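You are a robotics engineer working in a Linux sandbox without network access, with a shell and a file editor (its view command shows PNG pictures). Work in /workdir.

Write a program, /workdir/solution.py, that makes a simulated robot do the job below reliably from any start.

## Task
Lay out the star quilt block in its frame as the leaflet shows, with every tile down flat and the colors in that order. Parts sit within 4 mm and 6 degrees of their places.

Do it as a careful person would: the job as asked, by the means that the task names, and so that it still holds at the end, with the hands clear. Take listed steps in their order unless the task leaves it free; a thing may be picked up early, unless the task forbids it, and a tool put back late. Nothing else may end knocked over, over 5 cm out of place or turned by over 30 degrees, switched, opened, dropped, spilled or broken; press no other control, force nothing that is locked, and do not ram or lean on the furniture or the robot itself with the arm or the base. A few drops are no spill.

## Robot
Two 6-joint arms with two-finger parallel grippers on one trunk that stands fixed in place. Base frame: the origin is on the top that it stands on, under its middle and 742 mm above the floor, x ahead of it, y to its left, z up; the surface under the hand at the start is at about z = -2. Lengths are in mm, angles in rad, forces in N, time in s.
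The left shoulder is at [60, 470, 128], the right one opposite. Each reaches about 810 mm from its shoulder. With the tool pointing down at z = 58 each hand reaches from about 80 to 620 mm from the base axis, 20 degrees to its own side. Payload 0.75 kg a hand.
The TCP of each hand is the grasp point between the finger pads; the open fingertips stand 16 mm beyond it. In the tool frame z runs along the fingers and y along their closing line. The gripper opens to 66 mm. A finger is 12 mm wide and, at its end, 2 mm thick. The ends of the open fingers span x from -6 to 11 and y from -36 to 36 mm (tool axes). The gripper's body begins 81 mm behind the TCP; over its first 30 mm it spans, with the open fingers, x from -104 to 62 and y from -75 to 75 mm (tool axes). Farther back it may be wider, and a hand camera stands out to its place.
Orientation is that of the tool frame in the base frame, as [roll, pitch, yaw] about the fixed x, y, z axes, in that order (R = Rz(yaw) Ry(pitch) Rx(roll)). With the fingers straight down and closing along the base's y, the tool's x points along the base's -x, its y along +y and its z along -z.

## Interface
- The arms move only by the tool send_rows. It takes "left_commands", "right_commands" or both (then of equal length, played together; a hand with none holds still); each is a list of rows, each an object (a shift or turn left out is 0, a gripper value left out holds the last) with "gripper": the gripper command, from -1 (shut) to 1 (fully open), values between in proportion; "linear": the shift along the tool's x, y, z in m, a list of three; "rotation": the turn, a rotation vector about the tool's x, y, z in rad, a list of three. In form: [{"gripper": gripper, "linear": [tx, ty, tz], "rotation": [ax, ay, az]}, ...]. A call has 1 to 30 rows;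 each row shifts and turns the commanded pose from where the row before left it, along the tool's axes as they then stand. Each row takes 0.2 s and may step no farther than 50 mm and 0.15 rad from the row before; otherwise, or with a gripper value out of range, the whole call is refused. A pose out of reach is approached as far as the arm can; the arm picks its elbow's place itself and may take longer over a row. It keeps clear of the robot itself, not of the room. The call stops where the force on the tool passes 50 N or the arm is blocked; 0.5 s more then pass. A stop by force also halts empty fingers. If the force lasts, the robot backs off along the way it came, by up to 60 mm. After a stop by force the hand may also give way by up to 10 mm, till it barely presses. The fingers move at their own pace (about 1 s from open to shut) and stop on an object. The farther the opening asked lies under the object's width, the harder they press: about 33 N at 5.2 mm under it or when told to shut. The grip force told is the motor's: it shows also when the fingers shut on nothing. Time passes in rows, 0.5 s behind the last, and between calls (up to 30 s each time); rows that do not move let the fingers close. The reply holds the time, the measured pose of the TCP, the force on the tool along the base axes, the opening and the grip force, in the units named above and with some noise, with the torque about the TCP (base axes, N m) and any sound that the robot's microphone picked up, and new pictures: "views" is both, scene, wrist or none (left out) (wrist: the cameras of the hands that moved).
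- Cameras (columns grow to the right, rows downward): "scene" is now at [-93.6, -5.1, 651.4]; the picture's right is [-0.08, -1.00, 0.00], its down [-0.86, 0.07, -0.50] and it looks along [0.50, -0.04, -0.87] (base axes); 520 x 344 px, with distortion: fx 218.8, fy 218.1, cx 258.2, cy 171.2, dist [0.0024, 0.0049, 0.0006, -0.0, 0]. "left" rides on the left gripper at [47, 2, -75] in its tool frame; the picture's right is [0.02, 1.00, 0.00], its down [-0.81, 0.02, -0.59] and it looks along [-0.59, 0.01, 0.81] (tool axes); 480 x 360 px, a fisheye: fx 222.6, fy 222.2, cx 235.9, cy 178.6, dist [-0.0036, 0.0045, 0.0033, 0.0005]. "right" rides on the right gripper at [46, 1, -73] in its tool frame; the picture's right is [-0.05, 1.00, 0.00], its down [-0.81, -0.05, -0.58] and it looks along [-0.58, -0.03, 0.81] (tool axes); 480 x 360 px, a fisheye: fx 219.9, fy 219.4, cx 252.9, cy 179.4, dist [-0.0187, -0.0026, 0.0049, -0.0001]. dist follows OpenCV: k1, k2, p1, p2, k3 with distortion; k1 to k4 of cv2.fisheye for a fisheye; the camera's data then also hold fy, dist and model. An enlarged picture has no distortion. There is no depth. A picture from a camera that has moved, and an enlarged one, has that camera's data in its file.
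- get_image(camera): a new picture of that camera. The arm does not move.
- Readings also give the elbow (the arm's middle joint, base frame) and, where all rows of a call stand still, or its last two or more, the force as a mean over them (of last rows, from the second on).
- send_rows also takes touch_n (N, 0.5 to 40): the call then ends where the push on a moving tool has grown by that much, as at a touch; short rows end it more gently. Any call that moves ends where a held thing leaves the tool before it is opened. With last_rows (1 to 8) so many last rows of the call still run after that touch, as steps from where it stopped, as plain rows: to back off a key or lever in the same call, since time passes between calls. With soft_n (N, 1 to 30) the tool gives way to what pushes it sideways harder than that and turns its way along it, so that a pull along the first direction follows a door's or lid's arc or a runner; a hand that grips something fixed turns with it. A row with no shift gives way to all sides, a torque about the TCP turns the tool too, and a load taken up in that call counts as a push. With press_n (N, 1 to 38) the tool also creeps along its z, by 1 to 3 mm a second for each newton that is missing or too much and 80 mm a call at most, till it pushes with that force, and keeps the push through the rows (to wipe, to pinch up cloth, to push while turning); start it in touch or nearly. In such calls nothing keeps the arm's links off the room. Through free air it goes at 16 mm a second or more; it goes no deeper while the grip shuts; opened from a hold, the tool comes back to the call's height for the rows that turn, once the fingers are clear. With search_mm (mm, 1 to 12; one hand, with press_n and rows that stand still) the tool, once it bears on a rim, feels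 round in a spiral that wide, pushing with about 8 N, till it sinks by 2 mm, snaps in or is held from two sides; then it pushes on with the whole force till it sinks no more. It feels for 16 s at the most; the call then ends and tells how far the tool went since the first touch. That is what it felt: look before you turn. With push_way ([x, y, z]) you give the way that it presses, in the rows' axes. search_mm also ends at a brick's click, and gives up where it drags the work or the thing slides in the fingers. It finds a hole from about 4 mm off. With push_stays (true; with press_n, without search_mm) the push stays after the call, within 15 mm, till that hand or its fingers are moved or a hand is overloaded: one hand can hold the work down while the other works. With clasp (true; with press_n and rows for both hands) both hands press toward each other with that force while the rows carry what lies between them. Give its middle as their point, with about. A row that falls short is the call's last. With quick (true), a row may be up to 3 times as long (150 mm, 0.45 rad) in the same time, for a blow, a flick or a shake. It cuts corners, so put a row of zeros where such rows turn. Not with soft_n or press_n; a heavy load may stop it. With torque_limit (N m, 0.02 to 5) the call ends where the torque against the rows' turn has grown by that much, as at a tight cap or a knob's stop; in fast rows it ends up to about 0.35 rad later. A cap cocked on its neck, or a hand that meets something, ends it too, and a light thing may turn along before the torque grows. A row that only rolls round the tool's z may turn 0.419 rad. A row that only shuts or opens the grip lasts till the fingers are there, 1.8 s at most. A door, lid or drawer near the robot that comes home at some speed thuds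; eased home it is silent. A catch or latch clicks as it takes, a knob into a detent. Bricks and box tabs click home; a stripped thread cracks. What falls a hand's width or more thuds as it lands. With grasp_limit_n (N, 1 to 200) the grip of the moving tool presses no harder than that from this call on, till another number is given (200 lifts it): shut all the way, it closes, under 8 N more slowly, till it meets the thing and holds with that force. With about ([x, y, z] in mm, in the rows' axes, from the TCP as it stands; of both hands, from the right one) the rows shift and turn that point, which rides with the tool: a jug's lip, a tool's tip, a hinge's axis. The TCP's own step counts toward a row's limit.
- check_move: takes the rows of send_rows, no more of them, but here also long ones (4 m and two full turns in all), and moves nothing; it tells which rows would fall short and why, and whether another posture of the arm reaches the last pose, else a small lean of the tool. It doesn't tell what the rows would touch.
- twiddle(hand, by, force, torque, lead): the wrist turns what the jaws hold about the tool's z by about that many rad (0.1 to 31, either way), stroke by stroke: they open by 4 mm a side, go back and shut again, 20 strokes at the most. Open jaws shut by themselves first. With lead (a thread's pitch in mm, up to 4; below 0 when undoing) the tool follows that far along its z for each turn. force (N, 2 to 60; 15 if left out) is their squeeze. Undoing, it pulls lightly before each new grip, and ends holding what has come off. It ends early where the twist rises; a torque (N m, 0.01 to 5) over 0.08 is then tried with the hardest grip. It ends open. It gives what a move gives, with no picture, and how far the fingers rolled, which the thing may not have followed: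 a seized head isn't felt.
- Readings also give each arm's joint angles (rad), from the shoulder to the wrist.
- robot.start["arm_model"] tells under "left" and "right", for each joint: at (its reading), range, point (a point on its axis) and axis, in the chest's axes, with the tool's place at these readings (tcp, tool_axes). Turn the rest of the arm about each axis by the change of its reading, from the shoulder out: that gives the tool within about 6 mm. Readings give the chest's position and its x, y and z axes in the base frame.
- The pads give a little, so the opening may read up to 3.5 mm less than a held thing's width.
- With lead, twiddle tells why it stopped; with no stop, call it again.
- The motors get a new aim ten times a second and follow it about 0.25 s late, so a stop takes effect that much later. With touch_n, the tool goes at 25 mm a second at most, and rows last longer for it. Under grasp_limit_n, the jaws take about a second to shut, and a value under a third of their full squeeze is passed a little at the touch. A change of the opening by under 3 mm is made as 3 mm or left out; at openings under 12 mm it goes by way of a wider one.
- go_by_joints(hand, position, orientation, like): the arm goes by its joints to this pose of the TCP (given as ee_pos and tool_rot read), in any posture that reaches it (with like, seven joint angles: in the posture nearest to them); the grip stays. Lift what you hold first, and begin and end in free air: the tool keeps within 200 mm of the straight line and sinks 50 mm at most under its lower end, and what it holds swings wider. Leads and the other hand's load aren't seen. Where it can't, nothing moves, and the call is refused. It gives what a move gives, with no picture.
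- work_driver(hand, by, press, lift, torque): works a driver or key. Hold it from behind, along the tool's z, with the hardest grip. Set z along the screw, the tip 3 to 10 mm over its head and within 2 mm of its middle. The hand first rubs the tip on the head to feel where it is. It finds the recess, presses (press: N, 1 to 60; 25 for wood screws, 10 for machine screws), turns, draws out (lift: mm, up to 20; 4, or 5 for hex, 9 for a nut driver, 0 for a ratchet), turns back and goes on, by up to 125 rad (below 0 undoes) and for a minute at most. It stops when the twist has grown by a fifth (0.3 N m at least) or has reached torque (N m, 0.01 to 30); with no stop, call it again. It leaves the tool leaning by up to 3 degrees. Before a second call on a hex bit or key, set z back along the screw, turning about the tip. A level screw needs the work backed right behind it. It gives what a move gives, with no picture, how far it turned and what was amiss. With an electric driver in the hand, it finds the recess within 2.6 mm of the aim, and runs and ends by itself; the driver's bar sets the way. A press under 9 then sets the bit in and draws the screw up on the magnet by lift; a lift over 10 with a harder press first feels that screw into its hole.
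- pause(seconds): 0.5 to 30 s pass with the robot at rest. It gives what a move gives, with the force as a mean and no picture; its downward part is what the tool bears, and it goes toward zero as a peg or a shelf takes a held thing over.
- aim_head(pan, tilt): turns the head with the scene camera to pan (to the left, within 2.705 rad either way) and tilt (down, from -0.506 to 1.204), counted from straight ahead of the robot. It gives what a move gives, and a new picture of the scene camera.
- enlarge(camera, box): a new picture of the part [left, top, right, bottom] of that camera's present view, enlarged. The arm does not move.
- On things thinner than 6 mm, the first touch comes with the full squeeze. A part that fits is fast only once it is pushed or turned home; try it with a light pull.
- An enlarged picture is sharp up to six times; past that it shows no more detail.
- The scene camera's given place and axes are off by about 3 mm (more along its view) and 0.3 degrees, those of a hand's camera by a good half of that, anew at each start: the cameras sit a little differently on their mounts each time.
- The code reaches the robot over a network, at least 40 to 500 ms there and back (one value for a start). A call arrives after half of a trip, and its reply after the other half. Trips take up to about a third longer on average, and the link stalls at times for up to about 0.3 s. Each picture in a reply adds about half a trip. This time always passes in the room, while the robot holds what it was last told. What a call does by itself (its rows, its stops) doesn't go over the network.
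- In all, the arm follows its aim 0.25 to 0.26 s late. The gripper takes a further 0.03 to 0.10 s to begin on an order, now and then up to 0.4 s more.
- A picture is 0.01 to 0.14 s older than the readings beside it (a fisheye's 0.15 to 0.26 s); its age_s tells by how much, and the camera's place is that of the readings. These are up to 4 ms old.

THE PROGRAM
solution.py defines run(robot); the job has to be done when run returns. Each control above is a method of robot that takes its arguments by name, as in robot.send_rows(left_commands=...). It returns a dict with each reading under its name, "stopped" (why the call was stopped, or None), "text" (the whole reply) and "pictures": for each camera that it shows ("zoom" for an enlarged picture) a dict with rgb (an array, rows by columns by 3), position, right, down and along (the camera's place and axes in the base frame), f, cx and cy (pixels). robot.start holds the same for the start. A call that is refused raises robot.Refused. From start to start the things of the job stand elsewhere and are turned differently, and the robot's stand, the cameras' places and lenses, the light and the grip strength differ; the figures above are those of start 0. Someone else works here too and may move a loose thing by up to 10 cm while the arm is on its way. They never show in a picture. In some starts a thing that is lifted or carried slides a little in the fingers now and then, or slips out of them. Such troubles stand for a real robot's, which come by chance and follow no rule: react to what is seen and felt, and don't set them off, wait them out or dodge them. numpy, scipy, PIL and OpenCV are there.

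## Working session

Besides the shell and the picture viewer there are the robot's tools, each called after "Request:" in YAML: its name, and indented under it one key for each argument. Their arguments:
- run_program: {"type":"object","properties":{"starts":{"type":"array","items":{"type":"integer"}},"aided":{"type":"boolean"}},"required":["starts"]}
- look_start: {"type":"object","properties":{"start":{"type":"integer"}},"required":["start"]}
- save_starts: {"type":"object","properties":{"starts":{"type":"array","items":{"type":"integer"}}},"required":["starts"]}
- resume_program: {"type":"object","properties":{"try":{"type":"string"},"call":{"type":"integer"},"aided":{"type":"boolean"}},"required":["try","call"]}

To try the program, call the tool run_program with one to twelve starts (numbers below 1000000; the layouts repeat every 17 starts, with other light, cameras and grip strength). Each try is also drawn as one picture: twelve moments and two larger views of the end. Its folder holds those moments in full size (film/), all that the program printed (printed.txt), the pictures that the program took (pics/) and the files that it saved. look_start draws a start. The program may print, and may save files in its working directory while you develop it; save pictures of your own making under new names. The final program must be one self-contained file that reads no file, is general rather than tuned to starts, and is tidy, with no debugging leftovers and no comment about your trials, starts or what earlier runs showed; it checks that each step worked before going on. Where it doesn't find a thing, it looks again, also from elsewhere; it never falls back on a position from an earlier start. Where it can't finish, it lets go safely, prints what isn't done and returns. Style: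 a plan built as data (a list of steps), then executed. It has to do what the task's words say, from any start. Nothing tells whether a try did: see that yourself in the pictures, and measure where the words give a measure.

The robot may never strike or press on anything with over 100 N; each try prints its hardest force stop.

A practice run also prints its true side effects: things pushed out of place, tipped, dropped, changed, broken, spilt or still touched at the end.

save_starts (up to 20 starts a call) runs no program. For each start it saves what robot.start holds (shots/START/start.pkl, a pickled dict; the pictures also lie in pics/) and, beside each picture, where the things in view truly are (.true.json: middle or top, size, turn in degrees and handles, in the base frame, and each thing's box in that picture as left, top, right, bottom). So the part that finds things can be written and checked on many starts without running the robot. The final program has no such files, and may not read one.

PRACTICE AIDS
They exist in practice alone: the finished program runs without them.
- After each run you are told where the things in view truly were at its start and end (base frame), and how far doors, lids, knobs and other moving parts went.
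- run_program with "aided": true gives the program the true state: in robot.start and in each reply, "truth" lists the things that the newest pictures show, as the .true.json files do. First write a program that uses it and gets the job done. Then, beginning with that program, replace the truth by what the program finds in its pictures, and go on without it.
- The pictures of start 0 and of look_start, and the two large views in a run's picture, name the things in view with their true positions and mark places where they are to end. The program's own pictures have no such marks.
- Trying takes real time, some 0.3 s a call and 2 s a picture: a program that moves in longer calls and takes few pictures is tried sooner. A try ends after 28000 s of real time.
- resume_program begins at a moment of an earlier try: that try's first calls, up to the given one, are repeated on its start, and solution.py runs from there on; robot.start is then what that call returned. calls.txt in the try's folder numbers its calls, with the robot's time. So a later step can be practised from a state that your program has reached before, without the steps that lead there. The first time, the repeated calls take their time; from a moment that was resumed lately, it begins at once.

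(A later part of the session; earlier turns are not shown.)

```bash
cd /workdir && ls && wc -l src/* && cat build.py && cat src/tracing.py && cat src/i_job.py
```

```text
build.py
dev.py
e1.py
ed.py
mont.py
p1.py
pics
runs
shots
sm.py
solution.py
src
start0
t1.py
t10.py
t11.py
t12.py
t13.py
t14.py
t15.py
t16.py
t17.py
t18.py
t19.py
t2.py
t20.py
t21.py
t22.py
t23.py
t24.py
t25.py
t26.py
t3.py
t4.py
t5.py
t6.py
t7.py
t8.py
t9.py
tmp
  131 src/a_geom.py
  181 src/b_shapes.py
  220 src/c_fit.py
  408 src/d_scene.py
  110 src/e_arm.py
  145 src/f_motion.py
  127 src/g_plan.py
  219 src/h_hand.py
  126 src/i_job.py
   41 src/tracing.py
 1708 total
import sys,re,glob
def build(extra=None,final=False,upto='y'):
    import os
    s=''.join(open(f).read() for f in sorted(glob.glob('/workdir/src/?_*.py')) if os.path.basename(f)[0]<=upto)
    if final: s=''.join(l for l in s.splitlines(True) if not re.match(r'\s*(trace|snap)\(',l) and '# trace' not in l)
    else: s+=open('/workdir/src/tracing.py').read()
    if extra: s+=open(extra).read()
    open('/workdir/solution.py','w').write(s); compile(s,'solution.py','exec')
if __name__=='__main__':
    a=sys.argv[1:]; build(next((x for x in a if x.endswith('.py')),None),'final' in a)


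import pickle, zlib, time
np.set_printoptions(precision=1, suppress=True, linewidth=200, floatmode="fixed")
DEG = np.array((1, 1, 1, 57.3, 57.3, 57.3))
CALLS = [0, 0]
LINES, FITS = [], []
STEPS = 6
def trace(*a):
    def one(x):
        if isinstance(x, np.ndarray): return "[" + " ".join(("%.2f" if a[0] == "nudge" else "%.1f") % v for v in x.ravel()) + "]"
        return "%.2f" % x if isinstance(x, float) else str(x)
    LINES.append(" ".join(map(one, a)))
_print = print
def print(*a):
    _print(*a); trace("PRINT", *a)
_view_init, _fit = View.__init__, fit
def _init(self, picture):
    _view_init(self, picture); self.number = CALLS[1]; self.crc = zlib.crc32(self.rgb.tobytes())
View.__init__ = _init
def fit(view, bodies, anchor, spread, others=(), searches=1, seed=0):
    r = _fit(view, bodies, anchor, spread, others, searches, seed)
    pack = lambda bs: [(type(b).__name__, {k: np.copy(v) if isinstance(v, np.ndarray) else v for k, v in vars(b).items()}) for b in bs]
    FITS.append(dict(view={k: v for k, v in vars(view).items() if k != "rgb"}, bodies=pack(bodies), anchor=np.copy(anchor), spread=spread, others=pack(others), searches=searches, result=vars(r)))
    return r
class Recorder:
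    def __init__(self, robot):
        self.robot, self.start, self.Refused, self.log, self.t0 = robot, robot.start, robot.Refused, [], time.time()
    def __getattr__(self, name):
        def call(**k):
            CALLS[0] += 1
            t = time.time(); r = getattr(self.robot, name)(**k)
            CALLS[1] += bool(r.get("pictures"))
            self.log.append(dict({a: b for a, b in r.items() if a != "pictures"}, name=name, n=CALLS[0], line=len(LINES), real=time.time() - t, rows=len(k.get("left_commands", k.get("right_commands", [])))))
            return r
        return call
    def save(self, job):
        s = job.scene
        open("trace.txt", "w").write("\n".join(LINES) + "\n")
        pickle.dump(dict(fits=FITS, calls=self.log, frame=s.frame and vars(s.frame), tiles=[vars(t) for t in s.tiles]), open("log.pkl", "wb"))
        _print("real %.0f s, cpu %.0f s," % (time.time() - self.t0, time.process_time()), {k: sum(l.startswith(k) for l in LINES) for k in ("===", "RETRY", "nudge", "STOP")})


# ---------------------------------------------------------------- the job

@dataclass
class Step:
    """One step of the leaflet: the tiles of a kind go to these places, given as x, y and turn in the frame."""
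    kind: str
    places: list


def build_plan(colours):
    """The leaflet's steps: corner squares, side triangles, then the star a colour at a time."""
    def ring(radius, angles, turned):
        return [(radius * math.cos(a), radius * math.sin(a), a + turned) for a in np.radians(angles)]

    plan = [Step("square", ring(104.2, (45, 135, 225, 315), math.pi / 4)),
            Step("triangle", ring(86.96, (0, 90, 180, 270), math.pi / 2))]
    for number, colour in enumerate(colours):
        plan.append(Step(colour, ring(56.4, (45 * number - 67.5, 45 * number + 112.5), 0)))
    return plan


# Tiles are laid this much farther out than drawn, which shares the frame's play among all the gaps.
SPREAD = 1.018
MOST_SHIFT, MOST_TURN = 3.2, math.radians(4.5)


class Job:
    """Carries out the plan, checking each tile with the head camera before going on."""

    def __init__(self, robot):
        self.robot = robot
        self.scene = Scene(robot)
        self.hands = [Hand(robot, side, self.scene) for side in ("left", "right")]
        self.random = np.random.default_rng(0)

    def prepare(self):
        """Find everything and calibrate the arms; give the star's colours."""
        for hand in self.hands:
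            hand.park()
        scene, colours = self.scene, None
        for pan, tilt in ((0, 0.95), (0.15, 0.85), (-0.15, 1.05)):
            scene.aim(pan, tilt)
            scene.survey()
            if scene.locate_frame():
                colours = colours or scene.read_leaflet()
                if scene.find_all() and colours:
                    break
        else:
            raise Trouble("the frame, the leaflet or a tile was not found")
        for hand in self.hands:
            hand.open_to(WORK_OPENING)
            if not (hand.calibrate() or hand.calibrate()):
                raise Trouble(f"the {hand.side} hand's camera does not show the frame")
            hand.park()
        return colours

    def slot(self, place, spread=1.0):
        x, y, yaw = place
        frame = self.scene.frame
        return frame.pose @ flat_pose(*(frame.scale * np.array((x * spread, y * spread, THICKNESS))), yaw)

    def fills(self, tile, place):
        error = inverse(self.slot(place)) @ tile.pose
        return (tile.seated and length(error[:3, 3]) < MOST_SHIFT
                and abs(wrapped(yaw_of(error), period_of(tile.kind))) < MOST_TURN)

    def open_work(self, step):
        """The step's tiles that are not in place, and its places that are not filled."""
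        tiles = [t for t in self.scene.tiles if t.kind == step.kind]
        return ([t for t in tiles if not any(self.fills(t, p) for p in step.places)],
                [p for p in step.places if not any(self.fills(t, p) for t in tiles)])

    def next_move(self, tiles, places):
        """Share the tiles out among the places, and give the move to make first."""
        moves = [[plan_move(self.hands, self.scene, t, self.slot(p, SPREAD), self.random) for p in places] for t in tiles]
        costs = np.array([[min(m.cost, IMPOSSIBLE) - 1000 * (length(m.tile.place - m.goal[:3, 3]) < 25) for m in row]
                          for row in moves])
        row, column = min(zip(*linear_sum_assignment(costs)), key=lambda pair: costs[pair])
        return moves[row][column]

    def carry_out(self, move):
        hand = move.arm
        trace("=== MOVE", move.tile.kind, hand.side, move.tile.place, move.goal[:2, 3], move.cost, "call", CALLS[0])
        try:
            hand.pick(move.tile, move.grip)
            if self.scene.in_frame(move.tile.at(move.goal)):
                hand.lay(move.goal)
            else:
                hand.lift()
                hand.put_down(move.goal)
        except Trouble as trouble:
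            print(f"Looking again, as {trouble}.")
            move.tile.failures += 1
            hand.let_go()
        hand.park()
        self.scene.review(everything=not move.tile.seated)
        trace("RESULT", move.tile.kind, offset_between(move.goal, move.tile.pose) * DEG)

    def do(self, step):
        """Work on the step till it is done or the tries run out; tell which."""
        for _ in range(4 * len(step.places)):
            tiles, places = self.open_work(step)
            if not places:
                return True
            if tiles:
                self.carry_out(self.next_move(tiles, places))
            else:
                self.scene.review(True)
        return False


def run(robot):
    robot = Recorder(robot)  # trace
    job = Job(robot)
    try:
        plan = build_plan(job.prepare())
        for step in plan[:STEPS]:
            if not job.do(step):
                print(f"Not done: the {step.kind} tiles are not all in place.")
                return
    except Trouble as trouble:
        print(f"Not done: {trouble}.")
    finally:
        robot.save(job)  # trace
```

```bash
cd /workdir && cat src/h_hand.py
```

```text
# ---------------------------------------------------------------- handling tiles

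WORK_OPENING = 33.0
ROUGH = (1.2, 1.2, 1.0, 0.03, 0.03, 0.04)
FINE = (0.5, 0.5, 0.9, 0.015, 0.015, 0.008)


class Hand(Arm):
    """An arm with its camera, which finds, carries and lays tiles."""

    def __init__(self, robot, side, scene):
        super().__init__(robot, side)
        self.scene = scene
        self.held = self.grip = self.hold = None

    @property
    def carried(self):
        return self.held.at(self.tool @ self.hold)

    def tool_for(self, tile_pose):
        return tile_pose @ inverse(self.hold)

    def fingers(self):
        return Fingers(self.opening, self.tool, self.calibration.scale)

    def posed(self, view):
        view.pose = self.tool @ pose(self.mount[:3, 3] * self.calibration.scale, self.mount[:3, :3])
        return view

    def look(self):
        self.read(self.robot.pause(seconds=0.5))
        return self.posed(View(self.robot.get_image(camera=self.side)["pictures"][self.side]))

    def travel(self, target):
        """Rise clear of the tiles and cross to above the target."""
        start = cruising(self.tool)
        rise = self.line(self.tool, start, 15) if self.tool[2, 3] < CRUISE_Z - 8 else []
        self.drive(self.calibration.joints([*rise, *route(self, self.scene, start, cruising(target))]))
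        trace("travel", offset_between(cruising(target), self.tool) * DEG)

    def park(self):
        """Go out of the head camera's sight of the work."""
        rest = pose((330, self.chain.shoulder[1], 280), DOWN)
        if self.scene.frame is None:
            self.glide(rest, 30)
        else:
            self.travel(rest)

    def locate(self, view, landmarks, tries=1):
        """Learn where the tool truly is from how the picture shows these things; tell whether they showed."""
        slopes, expected = self.calibration.expect(self.joints)
        others = [self.fingers()] + ([self.carried] if self.held else [])
        results = [fit(self.posed(view), landmarks, self.tool, expected, others, 1, seed) for seed in range(tries)]
        result = max(results, key=lambda r: r.count)
        trace("locate", result.change[:6] * DEG, "sd", np.sqrt(np.diag(result.doubt))[:6] * DEG, result.support, int(result.count), "#", view.number)
        if result.support < 0.55:
            return False
        self.calibration.learn(slopes, expected, -result.change[:6], result.doubt[:6, :6])
        return True

    def calibrate(self):
        """Look at the frame and the tiles from several postures; tell whether enough views matched."""
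        middle = self.scene.frame.pose[:3, 3]
        inward = unit((self.chain.shoulder - middle) * (1, 1, 0))
        matched = 0
        for back, height, spin, lean in ((90, 170, 0, 0), (90, 130, -1.3, 0.3), (50, 110, -2.5, 0.35),
                                         (230, 150, -0.6, 0.1), (90, 130, 1.3, 0.3), (50, 110, 2.5, 0.35)):
            place = middle + back * inward + (0, 0, height)
            tool = pose(place, about(2, self.bearing(place) - spin) @ DOWN @ about(1, lean))
            while margins(self, self.scene, tool).min() < 0.5 and length(tool[:3, 3] - place) < 150:
                tool = pose(15 * inward) @ tool
            self.travel(tool)
            matched += self.locate(self.look(), [self.scene.frame, *self.scene.tiles], 3)
        trace("calibration", self.calibration.state[:3], self.calibration.state[6] * 100, np.degrees(self.calibration.state[7:16]), self.calibration.state[16:19])
        return matched >= 3

    def sight(self, tile, guess, spread):
        """The tile's pose as this hand sees it."""
        view = self.look()
        others = [self.fingers(), *self.scene.others_than(tile)]
        if tile.seated:
            self.locate(view, self.laid())
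            found, result = fit_tile(self.posed(view), tile, (1, 1, 0.3, 0, 0, 0.005), others)
        else:
            found, result = follow_tile(view, tile.at(guess), spread, others)
        trace("sight", difference(guess, found.pose) * DEG, result.quality, "#", view.number)
        if result.quality < 0.5:
            raise Trouble(f"the {tile.kind} tile is not where it was seen")
        return found.pose

    def pick(self, tile, grip):
        """Take the tile by its knob."""
        self.open_to(WORK_OPENING)
        self.travel(tile.pose @ grip)
        self.glide(raised(tile.pose @ grip, 35))
        seen = self.sight(tile, tile.pose, (4, 4, 3, 0.02, 0.02, 0.04))
        self.glide(raised(seen @ grip, 9))
        seen = self.sight(tile, seen, (1.5, 1.5, 1.5, 0.01, 0.01, 0.02))
        if not self.settle(seen @ grip, ROUGH) and not self.settle(seen @ grip, 2 * np.array(ROUGH), 2):
            raise Trouble(f"the fingers did not get round the {tile.kind} tile's knob")
        self.held, self.grip, self.hold = tile, grip, inverse(self.tool) @ seen
        self.open_to(0)
        self.hold[1, 3] = 0
        trace("shut", self.opening)
        self.feel_hold()

    def feel_hold(self):
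        if self.opening < 0.8 * KNOB_RADIUS * self.held.scale:
            raise Trouble(f"the {self.held.kind} tile is not in the fingers")

    def check_hold(self, view, doubt=0.5):
        """Measure how the tile sits in the fingers now."""
        self.feel_hold()
        spread = doubt * np.array((1.2, 1.2, 1, 0.015, 0.015, 0.05))
        found, result = follow_tile(view, self.carried, spread, [self.fingers()])
        trace("hold", difference(self.carried.pose, found.pose) * DEG, result.quality, self.opening, "#", view.number)
        if result.quality < 0.35:
            raise Trouble(f"the {found.kind} tile does not show in the fingers")
        self.hold = inverse(self.tool) @ found.pose

    def lift(self):
        self.held.seated = False
        self.glide(raised(self.tool, 18))
        self.check_hold(self.look(), 1.0)

    def laid(self):
        return [self.scene.frame] + [t for t in self.scene.tiles if t.seated and t is not self.held]

    def observe(self, entry):
        """Measure the hold and the hand's place, and make sure that the tile can be laid from this hold."""
        view = self.look()
        self.check_hold(view)
        if not self.locate(view, self.laid()):
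            raise Trouble("the frame is not as it was seen")
        if margins(self, self.scene, self.tool_for(entry)).min() < -0.2:
            raise Trouble(f"the {self.held.kind} tile has slid too far in the fingers")

    def heights(self):
        """How far each corner of the carried tile's underside is above the frame's floor."""
        return self.carried.corners(-THICKNESS)[:, 2] - self.scene.frame.pose[2, 3]

    def enter(self, entry):
        """Line the tile up just above its gap and lower it in; tell whether it went."""
        tops = THICKNESS * self.held.scale
        wanted = self.scene.gaps(self.held, entry).min()
        for attempt in range(14):
            self.nudge(self.tool_for(raised(entry, tops + 2.5)), FINE)
            gap = self.scene.gaps(self.held, self.carried.pose).min()
            if gap > min(wanted - 0.4 - 0.05 * attempt, 2) and self.heights().min() < tops + 3.5:
                break
        trace("gate", wanted, gap, self.heights())
        for _ in range(3):
            self.nudge(self.tool_for(raised(entry, 3)), FINE, free=False)
            if self.heights().max() < tops - 2:
                break
        trace("entered", self.scene.gaps(self.held, self.carried.pose).min(), self.heights())
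        return self.heights().max() < tops - 2

    def slide_home(self, goal):
        """Bring the tile to its place just above the floor; tell whether it is down."""
        for attempt in range(10):
            off = length((self.carried.corners() - self.held.at(goal).corners())[:, :2]).max()
            if off < 0.6 + 0.1 * attempt and self.heights().mean() < 2.2:
                break
            self.nudge(self.tool_for(raised(goal, 1.8 - 0.2 * attempt)), FINE, free=False)
        trace("home", offset_between(goal, self.carried.pose) * DEG)
        return self.heights().mean() < 2.2

    def lay(self, goal):
        """Lay the gripped tile at its place in the frame; one that is down already is only slid."""
        if not (self.held.seated and length(self.held.place - goal[:3, 3]) < 8 and self.slide_home(goal)):
            self.lift()
            entry = self.scene.roomiest(self.held, goal)
            self.travel(self.tool_for(entry))
            self.observe(entry)
            for _ in range(4):
                self.glide(self.tool_for(raised(entry, THICKNESS + 9)))
                self.observe(entry)
                if self.enter(entry) and self.slide_home(goal):
                    break
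                trace("RETRY", self.heights())
            else:
                raise Trouble(f"the {self.held.kind} tile did not go into its gap")
        self.feel_hold()
        tile = self.release()
        tile.pose, tile.seated = flat_pose(*tile.place[:2], goal[2, 3], yaw_of(tile.pose)), True

    def put_down(self, spot):
        """Put the carried tile down on a free spot."""
        tool = spot @ self.grip
        lowest = self.held.at(tool @ self.hold).corners(-THICKNESS)[:, 2].min()
        tool = raised(tool, spot[2, 3] - THICKNESS * self.held.scale - lowest)
        self.travel(tool)
        self.glide(raised(tool, 6))
        self.settle(tool, (4, 4, 1, 0.1, 0.1, 0.1), 3, free=False)
        self.release()

    def release(self):
        tile = self.held
        tile.pose, tile.seated, self.held = self.carried.pose, False, None
        self.open_to(WORK_OPENING)
        return tile

    def let_go(self):
        """Free the hand after trouble: what it still holds goes down on the nearest free spot."""
        self.read(self.robot.pause(seconds=1))
        for _ in range(2 if self.held else 0):
            try:
                self.feel_hold()
                spots = [nudged(spot, (0, 0, 0, 0, 0, yaw)) for spot in free_spots(self.scene, self.held) for yaw in HEADINGS]
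                tools = np.array(spots) @ self.grip
                costs = awkwardness(self, self.scene, tools) + length(tools[:, :3, 3] - self.tool[:3, 3]) / 150
                return self.put_down(spots[costs.argmin()])
            except Trouble:
                continue
        if self.held:
            self.release()
```

```bash
cd /workdir && cat src/a_geom.py src/b_shapes.py src/c_fit.py
```

```text
import math
from dataclasses import dataclass, replace

import cv2
import numpy as np
from scipy.ndimage import gaussian_filter1d
from scipy.optimize import linear_sum_assignment, minimize
from scipy.spatial import ConvexHull
from scipy.spatial.transform import Rotation


# ---------------------------------------------------------------- poses

def turn(vector):
    return cv2.Rodrigues(np.array(vector, float))[0]


def turn_of(matrix):
    return Rotation.from_matrix(matrix[:3, :3]).as_rotvec()


def pose(place=(0, 0, 0), axes=None):
    result = np.eye(4)
    result[:3, 3] = place
    if axes is not None:
        result[:3, :3] = axes
    return result


def flat_pose(x, y, z, yaw):
    return pose((x, y, z), turn((0, 0, yaw)))


def inverse(p):
    return pose(-p[:3, :3].T @ p[:3, 3], p[:3, :3].T)


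def apply(p, points):
    return np.asarray(points, float) @ p[:3, :3].T + p[:3, 3]


def nudged(p, change):
    """The pose shifted and turned along its own axes."""
    return p @ pose(change[:3], turn(change[3:6]))


def difference(a, b):
    """The change that nudges pose a into pose b."""
    step = inverse(a) @ b
    return np.r_[step[:3, 3], turn_of(step)]


def offset_between(a, b):
    """The shift and the turn from pose a to pose b along the base axes."""
    return np.r_[b[:3, 3] - a[:3, 3], turn_of(b @ inverse(a))]


def raised(p, height):
    return pose((0, 0, height)) @ p


def yaw_of(p):
    return math.atan2(p[1, 0] - p[0, 1], p[0, 0] + p[1, 1])


def tilt_of(p):
    return math.acos(np.clip(p[2, 2], -1, 1))


def wrapped(angle, period=2 * math.pi):
    return (angle + period / 2) % period - period / 2


def length(vector):
    return np.linalg.norm(vector, axis=-1)


def unit(vector):
    return vector / (length(vector)[..., None] + 1e-12)


# ---------------------------------------------------------------- cameras

class View:
    """One picture with its lens and the camera pose that was read with it."""

    def __init__(self, picture):
        self.rgb = np.ascontiguousarray(picture["rgb"])
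        axes = np.column_stack([picture[k] for k in ("right", "down", "along")])
        self.pose = pose(picture["position"], Rotation.from_matrix(axes).as_matrix())
        self.focal = np.array([picture["f"], picture.get("fy", picture["f"])])
        self.centre = np.array([picture["cx"], picture["cy"]]) - 0.5
        self.dist = picture.get("dist")
        self.fisheye = picture.get("model") == "fisheye"
        self.size = np.array(self.rgb.shape[1::-1])

    def pixels(self, points):
        """Pixels of points given in the camera's frame."""
        xy, z = points[..., :2], points[..., 2]
        if self.fisheye:
            angle = np.arctan2(length(xy), z)
            bent = angle * np.polyval(np.r_[self.dist[::-1], 1], angle ** 2)
            flat = unit(xy) * bent[..., None]
        else:
            flat = xy / np.maximum(z, 1e-3)[..., None]
            if self.dist is not None:
                r2 = (flat ** 2).sum(-1, keepdims=True)
                flat = flat * (1 + self.dist[0] * r2 + self.dist[1] * r2 ** 2)
        return flat * self.focal + self.centre

    def rays(self, pixels):
        """Viewing directions of pixels, in the camera's frame."""
        flat = (np.asarray(pixels, float) - self.centre) / self.focal
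        if not self.fisheye:
            return unit(np.concatenate([flat, np.ones_like(flat[..., :1])], -1))
        angle = bent = length(flat)[..., None]
        for _ in range(5):
            angle = bent / np.polyval(np.r_[self.dist[::-1], 1], angle ** 2)
        return np.concatenate([unit(flat) * np.sin(angle), np.cos(angle)], -1)

    def project(self, points):
        return self.pixels(apply(inverse(self.pose), points))

    def on_level(self, pixels, z):
        """Where the pixels' rays meet the level plane at height z."""
        rays = self.rays(pixels) @ self.pose[:3, :3].T
        return self.pose[:3, 3] + rays * ((z - self.pose[2, 3]) / rays[..., 2:])

    def shows(self, points):
        """Which points the lens covers."""
        return unit(apply(inverse(self.pose), points))[:, 2] > 0.5


# ---------------------------------------------------------------- shapes
# Proportions of the kit in mm, for squares of side 60; its size is measured.

THICKNESS = 7.3
KNOB_RADIUS = 6.55
KNOB_HEIGHT = 17.2
DIAMOND_HALF = 55.0
TRIANGLE_HALF = 41.95
TRIANGLE_BACK = 16.7
FRAME_INNER = 105.05
FRAME_OUTER = 123.0
RIM_HEIGHT = 6.3
FLOOR_HEIGHT = 9.8
WALL_SHADOW = 1.1


FACE, FOOT, KNOB = range(3)
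COLOURS = ("navy", "pink", "teal", "yellow")
KINDS = ("square", "triangle", *COLOURS)


def corners_of(kind):
    """A tile's outline round its knob, counterclockwise."""
    if kind == "square":
        return 30.0 * np.array([(1, 1), (-1, 1), (-1, -1), (1, -1)])
    if kind == "triangle":
        return TRIANGLE_HALF * np.array([(1, 0), (0, 1), (-1, 0)]) - (0, TRIANGLE_BACK)
    narrow = math.tan(math.pi / 8)
    return DIAMOND_HALF * np.array([(1, 0), (0, narrow), (-1, 0), (0, -narrow)])


def period_of(kind):
    return {"square": math.pi / 2, "triangle": 2 * math.pi}.get(kind, math.pi)


def sides_of(corners):
    """Start, end and outward normal of each side of an outline."""
    ends = np.roll(corners, -1, 0)
    return zip(corners, ends, unit(ends - corners)[:, ::-1] * (1, -1))


def gap_between(a, b):
    """Gap between two convex outlines, below zero where they overlap."""
    return max(((other - start) @ normal).min()
               for own, other in ((a, b), (b, a)) for start, _, normal in sides_of(own))


def prism(corners, low, high):
    """A convex solid as planes (n, d), with n.p <= d inside."""
    walls = [(*normal, 0, normal @ start) for start, _, normal in sides_of(corners)]
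    return np.array(walls + [(0, 0, 1, high), (0, 0, -1, -low)], float)


def line(start, end, spacing=2.0):
    start, end = np.array(start, float), np.array(end, float)
    count = max(4, int(length(end - start) / spacing))
    return np.linspace(start, end, count + 1)[1:-1]


def circle(count):
    angles = np.arange(count) * 2 * math.pi / count
    return np.column_stack([np.cos(angles), np.sin(angles)])


@dataclass(eq=False)
class Tile:
    """A tile; its origin is the foot of the knob, on the top face."""
    kind: str
    scale: float
    pose: np.ndarray
    seated: bool = False
    failures: int = 0

    def at(self, new_pose):
        return Tile(self.kind, self.scale, new_pose)

    @property
    def place(self):
        return self.pose[:3, 3]

    def corners(self, z=0.0):
        flat = corners_of(self.kind)
        return apply(self.pose, np.c_[flat, np.full(len(flat), z)] * self.scale)

    def solids(self):
        return [prism(corners_of(self.kind), -THICKNESS, 0),
                prism(KNOB_RADIUS * circle(10), 0, KNOB_HEIGHT)]

    def face(self):
        """Points spread over the top face."""
        rim = np.vstack([line((*a, 0), (*b, 0), 4) for a, b, _ in sides_of(corners_of(self.kind))])
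        return np.vstack([rim * share for share in (0.55, 0.7, 0.85)])

    def knob(self):
        return line((0, 0, 0.4 * KNOB_HEIGHT), (0, 0, KNOB_HEIGHT), 1)

    def edges(self, eye):
        """Runs of points on the edges that show from eye, each with the part that it bounds."""
        runs = []
        for start, end, normal in sides_of(corners_of(self.kind)):
            runs.append((line((*start, 0), (*end, 0)), FACE))
            if normal @ (eye[:2] - start) > 0:
                runs.append((line((*start, -THICKNESS), (*end, -THICKNESS)), FOOT))
        toward = math.atan2(eye[1], eye[0])
        half = math.acos(min(1.0, KNOB_RADIUS / max(length(eye[:2]), 1e-6)))

        def round_knob(angle, z):
            return np.array([KNOB_RADIUS * math.cos(toward + angle),
                             KNOB_RADIUS * math.sin(toward + angle), z])

        shoulder = KNOB_HEIGHT - 1.65
        far = np.linspace(half, 2 * math.pi - half, int(24 - 7 * half))
        runs.append((np.array([round_knob(a, shoulder) for a in far]), KNOB))
        if half > 1.1:
            runs.append((np.array([round_knob(a, 0) for a in np.linspace(-1, 1, 8)]), KNOB))
            runs.append((line(round_knob(half, 0), round_knob(half, shoulder)), KNOB))
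            runs.append((line(round_knob(-half, shoulder), round_knob(-half, 0)), KNOB))
        return runs


@dataclass(eq=False)
class Frame:
    """The frame; its origin is the middle of its floor."""
    scale: float
    pose: np.ndarray

    def solids(self):
        bar = np.array([(FRAME_OUTER, -FRAME_OUTER), (FRAME_OUTER, FRAME_OUTER),
                        (FRAME_INNER, FRAME_OUTER), (FRAME_INNER, -FRAME_OUTER)])
        return [prism(bar @ turn((0, 0, k * math.pi / 2))[:2, :2], -FLOOR_HEIGHT, RIM_HEIGHT)
                for k in range(4)]

    def face(self):
        middle = corners_of("square") * (FRAME_INNER + FRAME_OUTER) / 60
        return np.vstack([line((*a, RIM_HEIGHT), (*b, RIM_HEIGHT), 4) for a, b, _ in sides_of(middle)])

    def edges(self, eye):
        runs = []
        for a, b, normal in sides_of(corners_of("square") / 30):
            def edge(half, z, start=a, end=b):
                return line((*start * half, z), (*end * half, z), 3)
            outside = normal @ eye[:2]
            runs.append((edge(FRAME_OUTER, -FLOOR_HEIGHT if outside > FRAME_OUTER else RIM_HEIGHT), FACE))
            runs.append((edge(FRAME_INNER, RIM_HEIGHT)[::-1], FACE))
            if outside < FRAME_INNER:
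                runs.append((edge(FRAME_INNER, -WALL_SHADOW)[::-1], FOOT))
        return runs


FINGER_END = 16.0
PAD_MIDDLE = 2.8


@dataclass(eq=False)
class Fingers:
    """The two fingers as the hand's camera sees them; the origin is the TCP."""
    opening: float
    pose: np.ndarray
    scale: float = 1.0

    def both(self, points):
        shifted = np.array(points, float) + (0, self.opening / 2, 0)
        return [shifted, shifted[::-1] * (1, -1, 1)]

    def solids(self):
        blade = [(x, y, FINGER_END) for x in (-2, 8.3) for y in (-0.3, 2)]
        blade += [(x, y, -43.5) for x, y in ((25, 0), (25, 18), (20, 28), (-21, 20), (-21, 0))]
        root = [(x, y, z) for x in (-30, 26) for y in (0, 38) for z in (-42.5, -58)]
        return [ConvexHull(p).equations * (1, 1, 1, -1) for p in self.both(blade) + self.both(root)]

    def face(self):
        return np.vstack(self.both(line((11, 2, 8), (20.5, 8, -25))))

    def edges(self, _eye):
        """The outline of the fully open fingers."""
        back = line((17.2, 21.2, -28.6), (8.2, 1.75, FINGER_END), 1.5)
        end = line((8, -0.3, FINGER_END), (-1, -0.2, FINGER_END), 1.0)
        inner = line((-1.2, -0.4, FINGER_END), (-13.2, 2.8, -19.7), 1.5)
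        return [(run, FACE) for run in self.both(back) + self.both(end) + self.both(inner)]


# ---------------------------------------------------------------- fitting shapes to pictures

# Brightness, red against green and yellow against blue, from logarithms of RGB.
OPPONENT = np.array([(1 / 3, 1 / 3, 1 / 3), (1, -1, 0), (0.5, 0.5, -1)], np.float32)
EDGE_WEIGHTS = np.array([1.0, 1.5, 2.0], np.float32)


def tint(rgb):
    return np.log(np.asarray(rgb, np.float32) + 12) @ OPPONENT.T


def sample(image, pixels):
    grid = np.asarray(pixels, np.float32)
    grid = grid[None] if grid.ndim == 2 else grid
    values = cv2.remap(image, grid, None, cv2.INTER_LINEAR, borderMode=cv2.BORDER_REPLICATE)
    return values[0] if np.ndim(pixels) == 2 else values


def hidden(points, eye, body, margin):
    """Which points lie behind or within the body, grown by margin, as seen from eye."""
    back = inverse(body.pose)
    origin = apply(back, eye) / body.scale
    ways = apply(back, points) / body.scale - origin
    result = np.zeros(len(points), bool)
    for planes in body.solids():
        rate = ways @ planes[:, :3].T + 1e-12
        reach = (planes[:, 3] + margin - planes[:, :3] @ origin) / rate
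        enter = np.where(rate < 0, reach, 0).max(1)
        leave = np.where(rate > 0, reach, 1).min(1)
        result |= enter < leave
    return result


def within(points, body):
    local = apply(inverse(body.pose), points) / body.scale
    return np.any([(local @ planes[:, :3].T < planes[:, 3]).all(1) for planes in body.solids()], 0)


def on_joints(points, ways, parts, body, others):
    """Which edge points of the body have another thing close beside them, with a dark joint between."""
    up = body.pose[:3, 2]
    beyond = points + 4 * np.cross(unit(ways), up) + np.where(parts == FOOT, 2.5, -2.5)[:, None] * up
    near = [o for o in others if o is not body and not isinstance(o, Fingers) and length((o.pose - body.pose)[:3, 3]) < 150]
    return (parts != KNOB) & np.any([within(beyond, other) for other in near], 0)


def visible(view, points, body, others):
    eye = view.pose[:3, 3]
    pixels = view.project(points)
    good = ((pixels > 4) & (pixels < view.size - 5)).all(1) & view.shows(points)
    good &= ~hidden(points, eye, body, -0.8)
    for other in others:
        if other is not body and good.any():
            good[good] = ~hidden(points[good], eye, other, 0.6)
    return good


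class Edges:
    """The visible edge points of some bodies, with the picture's profile across each."""

    def __init__(self, view, bodies, others):
        self.view, self.image = view, view.rgb.astype(np.float32)
        eye = view.pose[:3, 3]
        columns = []
        for number, body in enumerate(bodies):
            found = body.edges(apply(inverse(body.pose), eye) / body.scale)
            counts = [len(run) for run, _ in found]
            spots = apply(body.pose, np.vstack([run for run, _ in found] + [body.face()]) * body.scale)
            good, seen = np.split(visible(view, spots, body, others), [sum(counts)])
            spots, face = np.split(spots, [sum(counts)])
            if seen.sum() < 3:
                continue
            ways = np.vstack([np.gradient(run, axis=0) for run, _ in found]) @ body.pose[:3, :3].T
            runs = np.repeat(100 * number + np.arange(len(found)), counts)
            parts = np.repeat([part for _, part in found], counts)
            joints = on_joints(spots, ways, parts, body, others)
            good &= ~joints | (parts == FACE)
            palette = np.full((3, 3), np.nan)
            palette[FACE] = self.colour_at(face[seen])
            if KNOB in parts[good]:
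                palette[KNOB] = self.colour_at(apply(body.pose, body.knob() * body.scale))
            columns.append([column[good] for column in (spots, ways, runs, parts, joints, palette[parts])])
        self.count = sum(len(column[0]) for column in columns)
        if self.count:
            self.points, ways, self.runs, self.parts, self.joints, self.colours = map(np.concatenate, zip(*columns))
            self.pixels = view.project(self.points)
            along = view.project(self.points + 0.1 * ways) - self.pixels
            self.normals = unit(along)[:, ::-1] * (-1, 1)
            self.weights = np.minimum(1.0, 10 * length(along) / 3) * np.select([self.parts == KNOB, self.joints], [1.5, 0.5], 1)

    def colour_at(self, points):
        return np.median(tint(sample(self.image, self.view.project(points))), 0)

    def quality(self, agreement):
        """The mean of how well all free edges, the worst side of the face, and the knob agree."""
        def share(chosen):
            return (agreement * self.weights)[chosen].sum() / (self.weights[chosen].sum() + 1e-9)

        overall = share(~self.joints)
        sides = [(self.runs == run) & ~self.joints for run in np.unique(self.runs[self.parts == FACE])]
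        worst = min([share(side) for side in sides if side.sum() > 7], default=overall)
        return (overall + worst + (share(self.parts == KNOB) if KNOB in self.parts else overall)) / 3

    def profiles(self, offsets, smoothing):
        grid = self.pixels[:, None] + self.normals[:, None] * offsets[:, None]
        beside = self.normals[:, None, ::-1] * (1, -1)
        values = sum(sample(self.image, grid + k * beside) for k in (-1, 0, 1)) / 3
        for run in np.unique(self.runs):
            values[self.runs == run] = gaussian_filter1d(values[self.runs == run], smoothing, 0)
        return values

    def strength(self, reach):
        """How much like the wanted edge the picture is at each half pixel across it, 0 to 1."""
        offsets = np.arange(-reach, reach + 0.25, 0.5)
        values = tint(self.profiles(offsets, 1.5))
        slope = length(gaussian_filter1d(values, 1.6, 1, order=1) * EDGE_WEIGHTS) * 2 * ~self.joints[:, None]
        inside = np.roll(gaussian_filter1d(values, 2, 1), 6, 1)
        unlike = length((inside - self.colours[:, None]) / (0.5, 0.25, 0.25))
        likeness = np.where(np.isnan(unlike), 0.6, 0.25 + 0.75 / (1 + unlike ** 2))
        result = slope / (slope + 0.08) * likeness
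        result[:, :6] = result[:, -3:] = np.median(result)
        return result

    def peaks(self):
        """Offset in pixels and steepness of the picture's edge next to each point."""
        offsets = np.arange(-5, 5.1, 0.25)
        values = self.profiles(offsets, 1.0)
        values = (values / (values[:, 14:27].mean(1, keepdims=True) + 12)) @ OPPONENT.T
        change = gaussian_filter1d(values, 2.4, 1, order=1)
        slope = length(change * EDGE_WEIGHTS) * 4
        tops = (slope > np.roll(slope, 1, 1)) & (slope >= np.roll(slope, -1, 1))
        # At a joint, the body's own edge is the one where the picture darkens outward.
        tops &= (abs(offsets) < 3.1) & (~self.joints[:, None] | (change[..., 0] < 0))
        best = (tops * np.sqrt(slope) * np.exp(-offsets ** 2 / 4)).argmax(1)
        left, middle, right = (slope[np.arange(self.count), best + k] for k in (-1, 0, 1))
        fine = np.clip(0.5 * (left - right) / (left - 2 * middle + right - 1e-9), -1, 1)
        return offsets[best] + 0.25 * fine, np.where(tops.any(1), middle, 0)

    def jacobian(self, anchor):
        """Pixels that each edge point moves across its edge per shift, turn and growth at anchor."""
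        arms = self.points - anchor[:3, 3]
        pull = np.column_stack([((self.view.project(self.points + 0.01 * axis) - self.pixels)
                                 * self.normals).sum(1) / 0.01 for axis in np.eye(3)])
        return np.column_stack([pull @ anchor[:3, :3], np.cross(arms, pull) @ anchor[:3, :3],
                                (pull * arms).sum(1)])


def search(edges, jacobian, start, seed):
    """The likeliest change, in standard deviations, by annealed random search."""
    random = np.random.default_rng(seed)
    spread = np.sqrt(np.average((jacobian ** 2).sum(1), weights=edges.weights))
    reach = int(np.clip(3.5 * spread + 5, 8, 70))
    skip = 1 + edges.count // 300
    strength = (edges.strength(reach) * edges.weights[:, None])[::skip] * skip
    jacobian = jacobian[::skip].astype(np.float32)
    rows = np.arange(len(strength)) * strength.shape[1]

    def ranked(changes, blur):
        table = gaussian_filter1d(strength, 2 * blur, 1).ravel()
        shifts = (changes - start).astype(np.float32) @ jacobian.T
        columns = np.clip(2 * (shifts + reach) + 0.5, 0, 4 * reach).astype(np.int32)
        return changes[np.argsort(0.25 * (changes ** 2).sum(1) - table[columns + rows].sum(1))]

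    trials = random.normal(size=(3000, 7)) * 1.2
    for width in np.geomspace(max(0.3 * spread, 0.7), 0.4, 9):
        elite = ranked(np.vstack([start, trials]), width)[:60]
        a, b, c = elite[random.integers(60, size=(3, 1000))]
        trials = np.vstack([elite, a + (b - c) * random.uniform(0.1, 0.8, (1000, 1))])
    best = trials[0]
    for way in np.linalg.svd(jacobian, full_matrices=False)[2][2:]:
        best = ranked(best + np.linspace(-3, 3, 121)[:, None] * way, 0.4)[0]
    return best


@dataclass
class Fit:
    """The outcome of fit; change and doubt hold shift, turn and growth along the anchor's axes."""
    motion: np.ndarray
    change: np.ndarray
    doubt: np.ndarray
    support: float = 0.0
    quality: float = 0.0
    count: float = 0.0


def fit(view, bodies, anchor, spread, others=(), searches=1, seed=0):
    """Move the bodies as one, about anchor, till their edges lie on those of the picture.

    spread holds the expected shifts, turns and growth along the anchor's axes, or their covariance.
    """
    root = np.diag(spread) if np.ndim(spread) == 1 else np.linalg.cholesky(spread)
    root = np.pad(root, (0, 7 - len(root)))
    state = np.zeros(7)
    result = nothing = Fit(np.eye(4), np.zeros(7), root @ root.T)
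    for stage in range(searches + 3):
        moved = [replace(b, pose=result.motion @ b.pose, scale=b.scale * (1 + result.change[6])) for b in bodies]
        edges = Edges(view, moved, moved + list(others))
        if edges.count < 12:
            return nothing
        jacobian = edges.jacobian(pose((result.motion @ anchor)[:3, 3], anchor[:3, :3])) @ root
        normal, agreement = np.eye(7), np.zeros(edges.count)
        if stage < searches:
            state = search(edges, jacobian, state, seed)
        else:
            offsets, slopes = edges.peaks()
            clear = slopes ** 2 / (slopes ** 2 + 0.04 ** 2)
            step = np.zeros(7)
            for width in (1.2, 0.8, 0.6, 0.5):
                weights = 2 * edges.weights * clear / (1 + ((offsets - jacobian @ step) / width) ** 2) ** 2
                normal = jacobian.T @ (jacobian * weights[:, None]) + np.eye(7)
                step = np.linalg.solve(normal, jacobian.T @ (weights * offsets) - state)
            state = state + step
            agreement = clear / (1 + ((offsets - jacobian @ step) / 0.9) ** 4)
        count = agreement @ edges.weights
        result = Fit(nudged(anchor, root @ state) @ inverse(anchor), root @ state,
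                     root @ np.linalg.solve(normal, root.T),
                     count / edges.weights.sum(), edges.quality(agreement), count)
    return result
```

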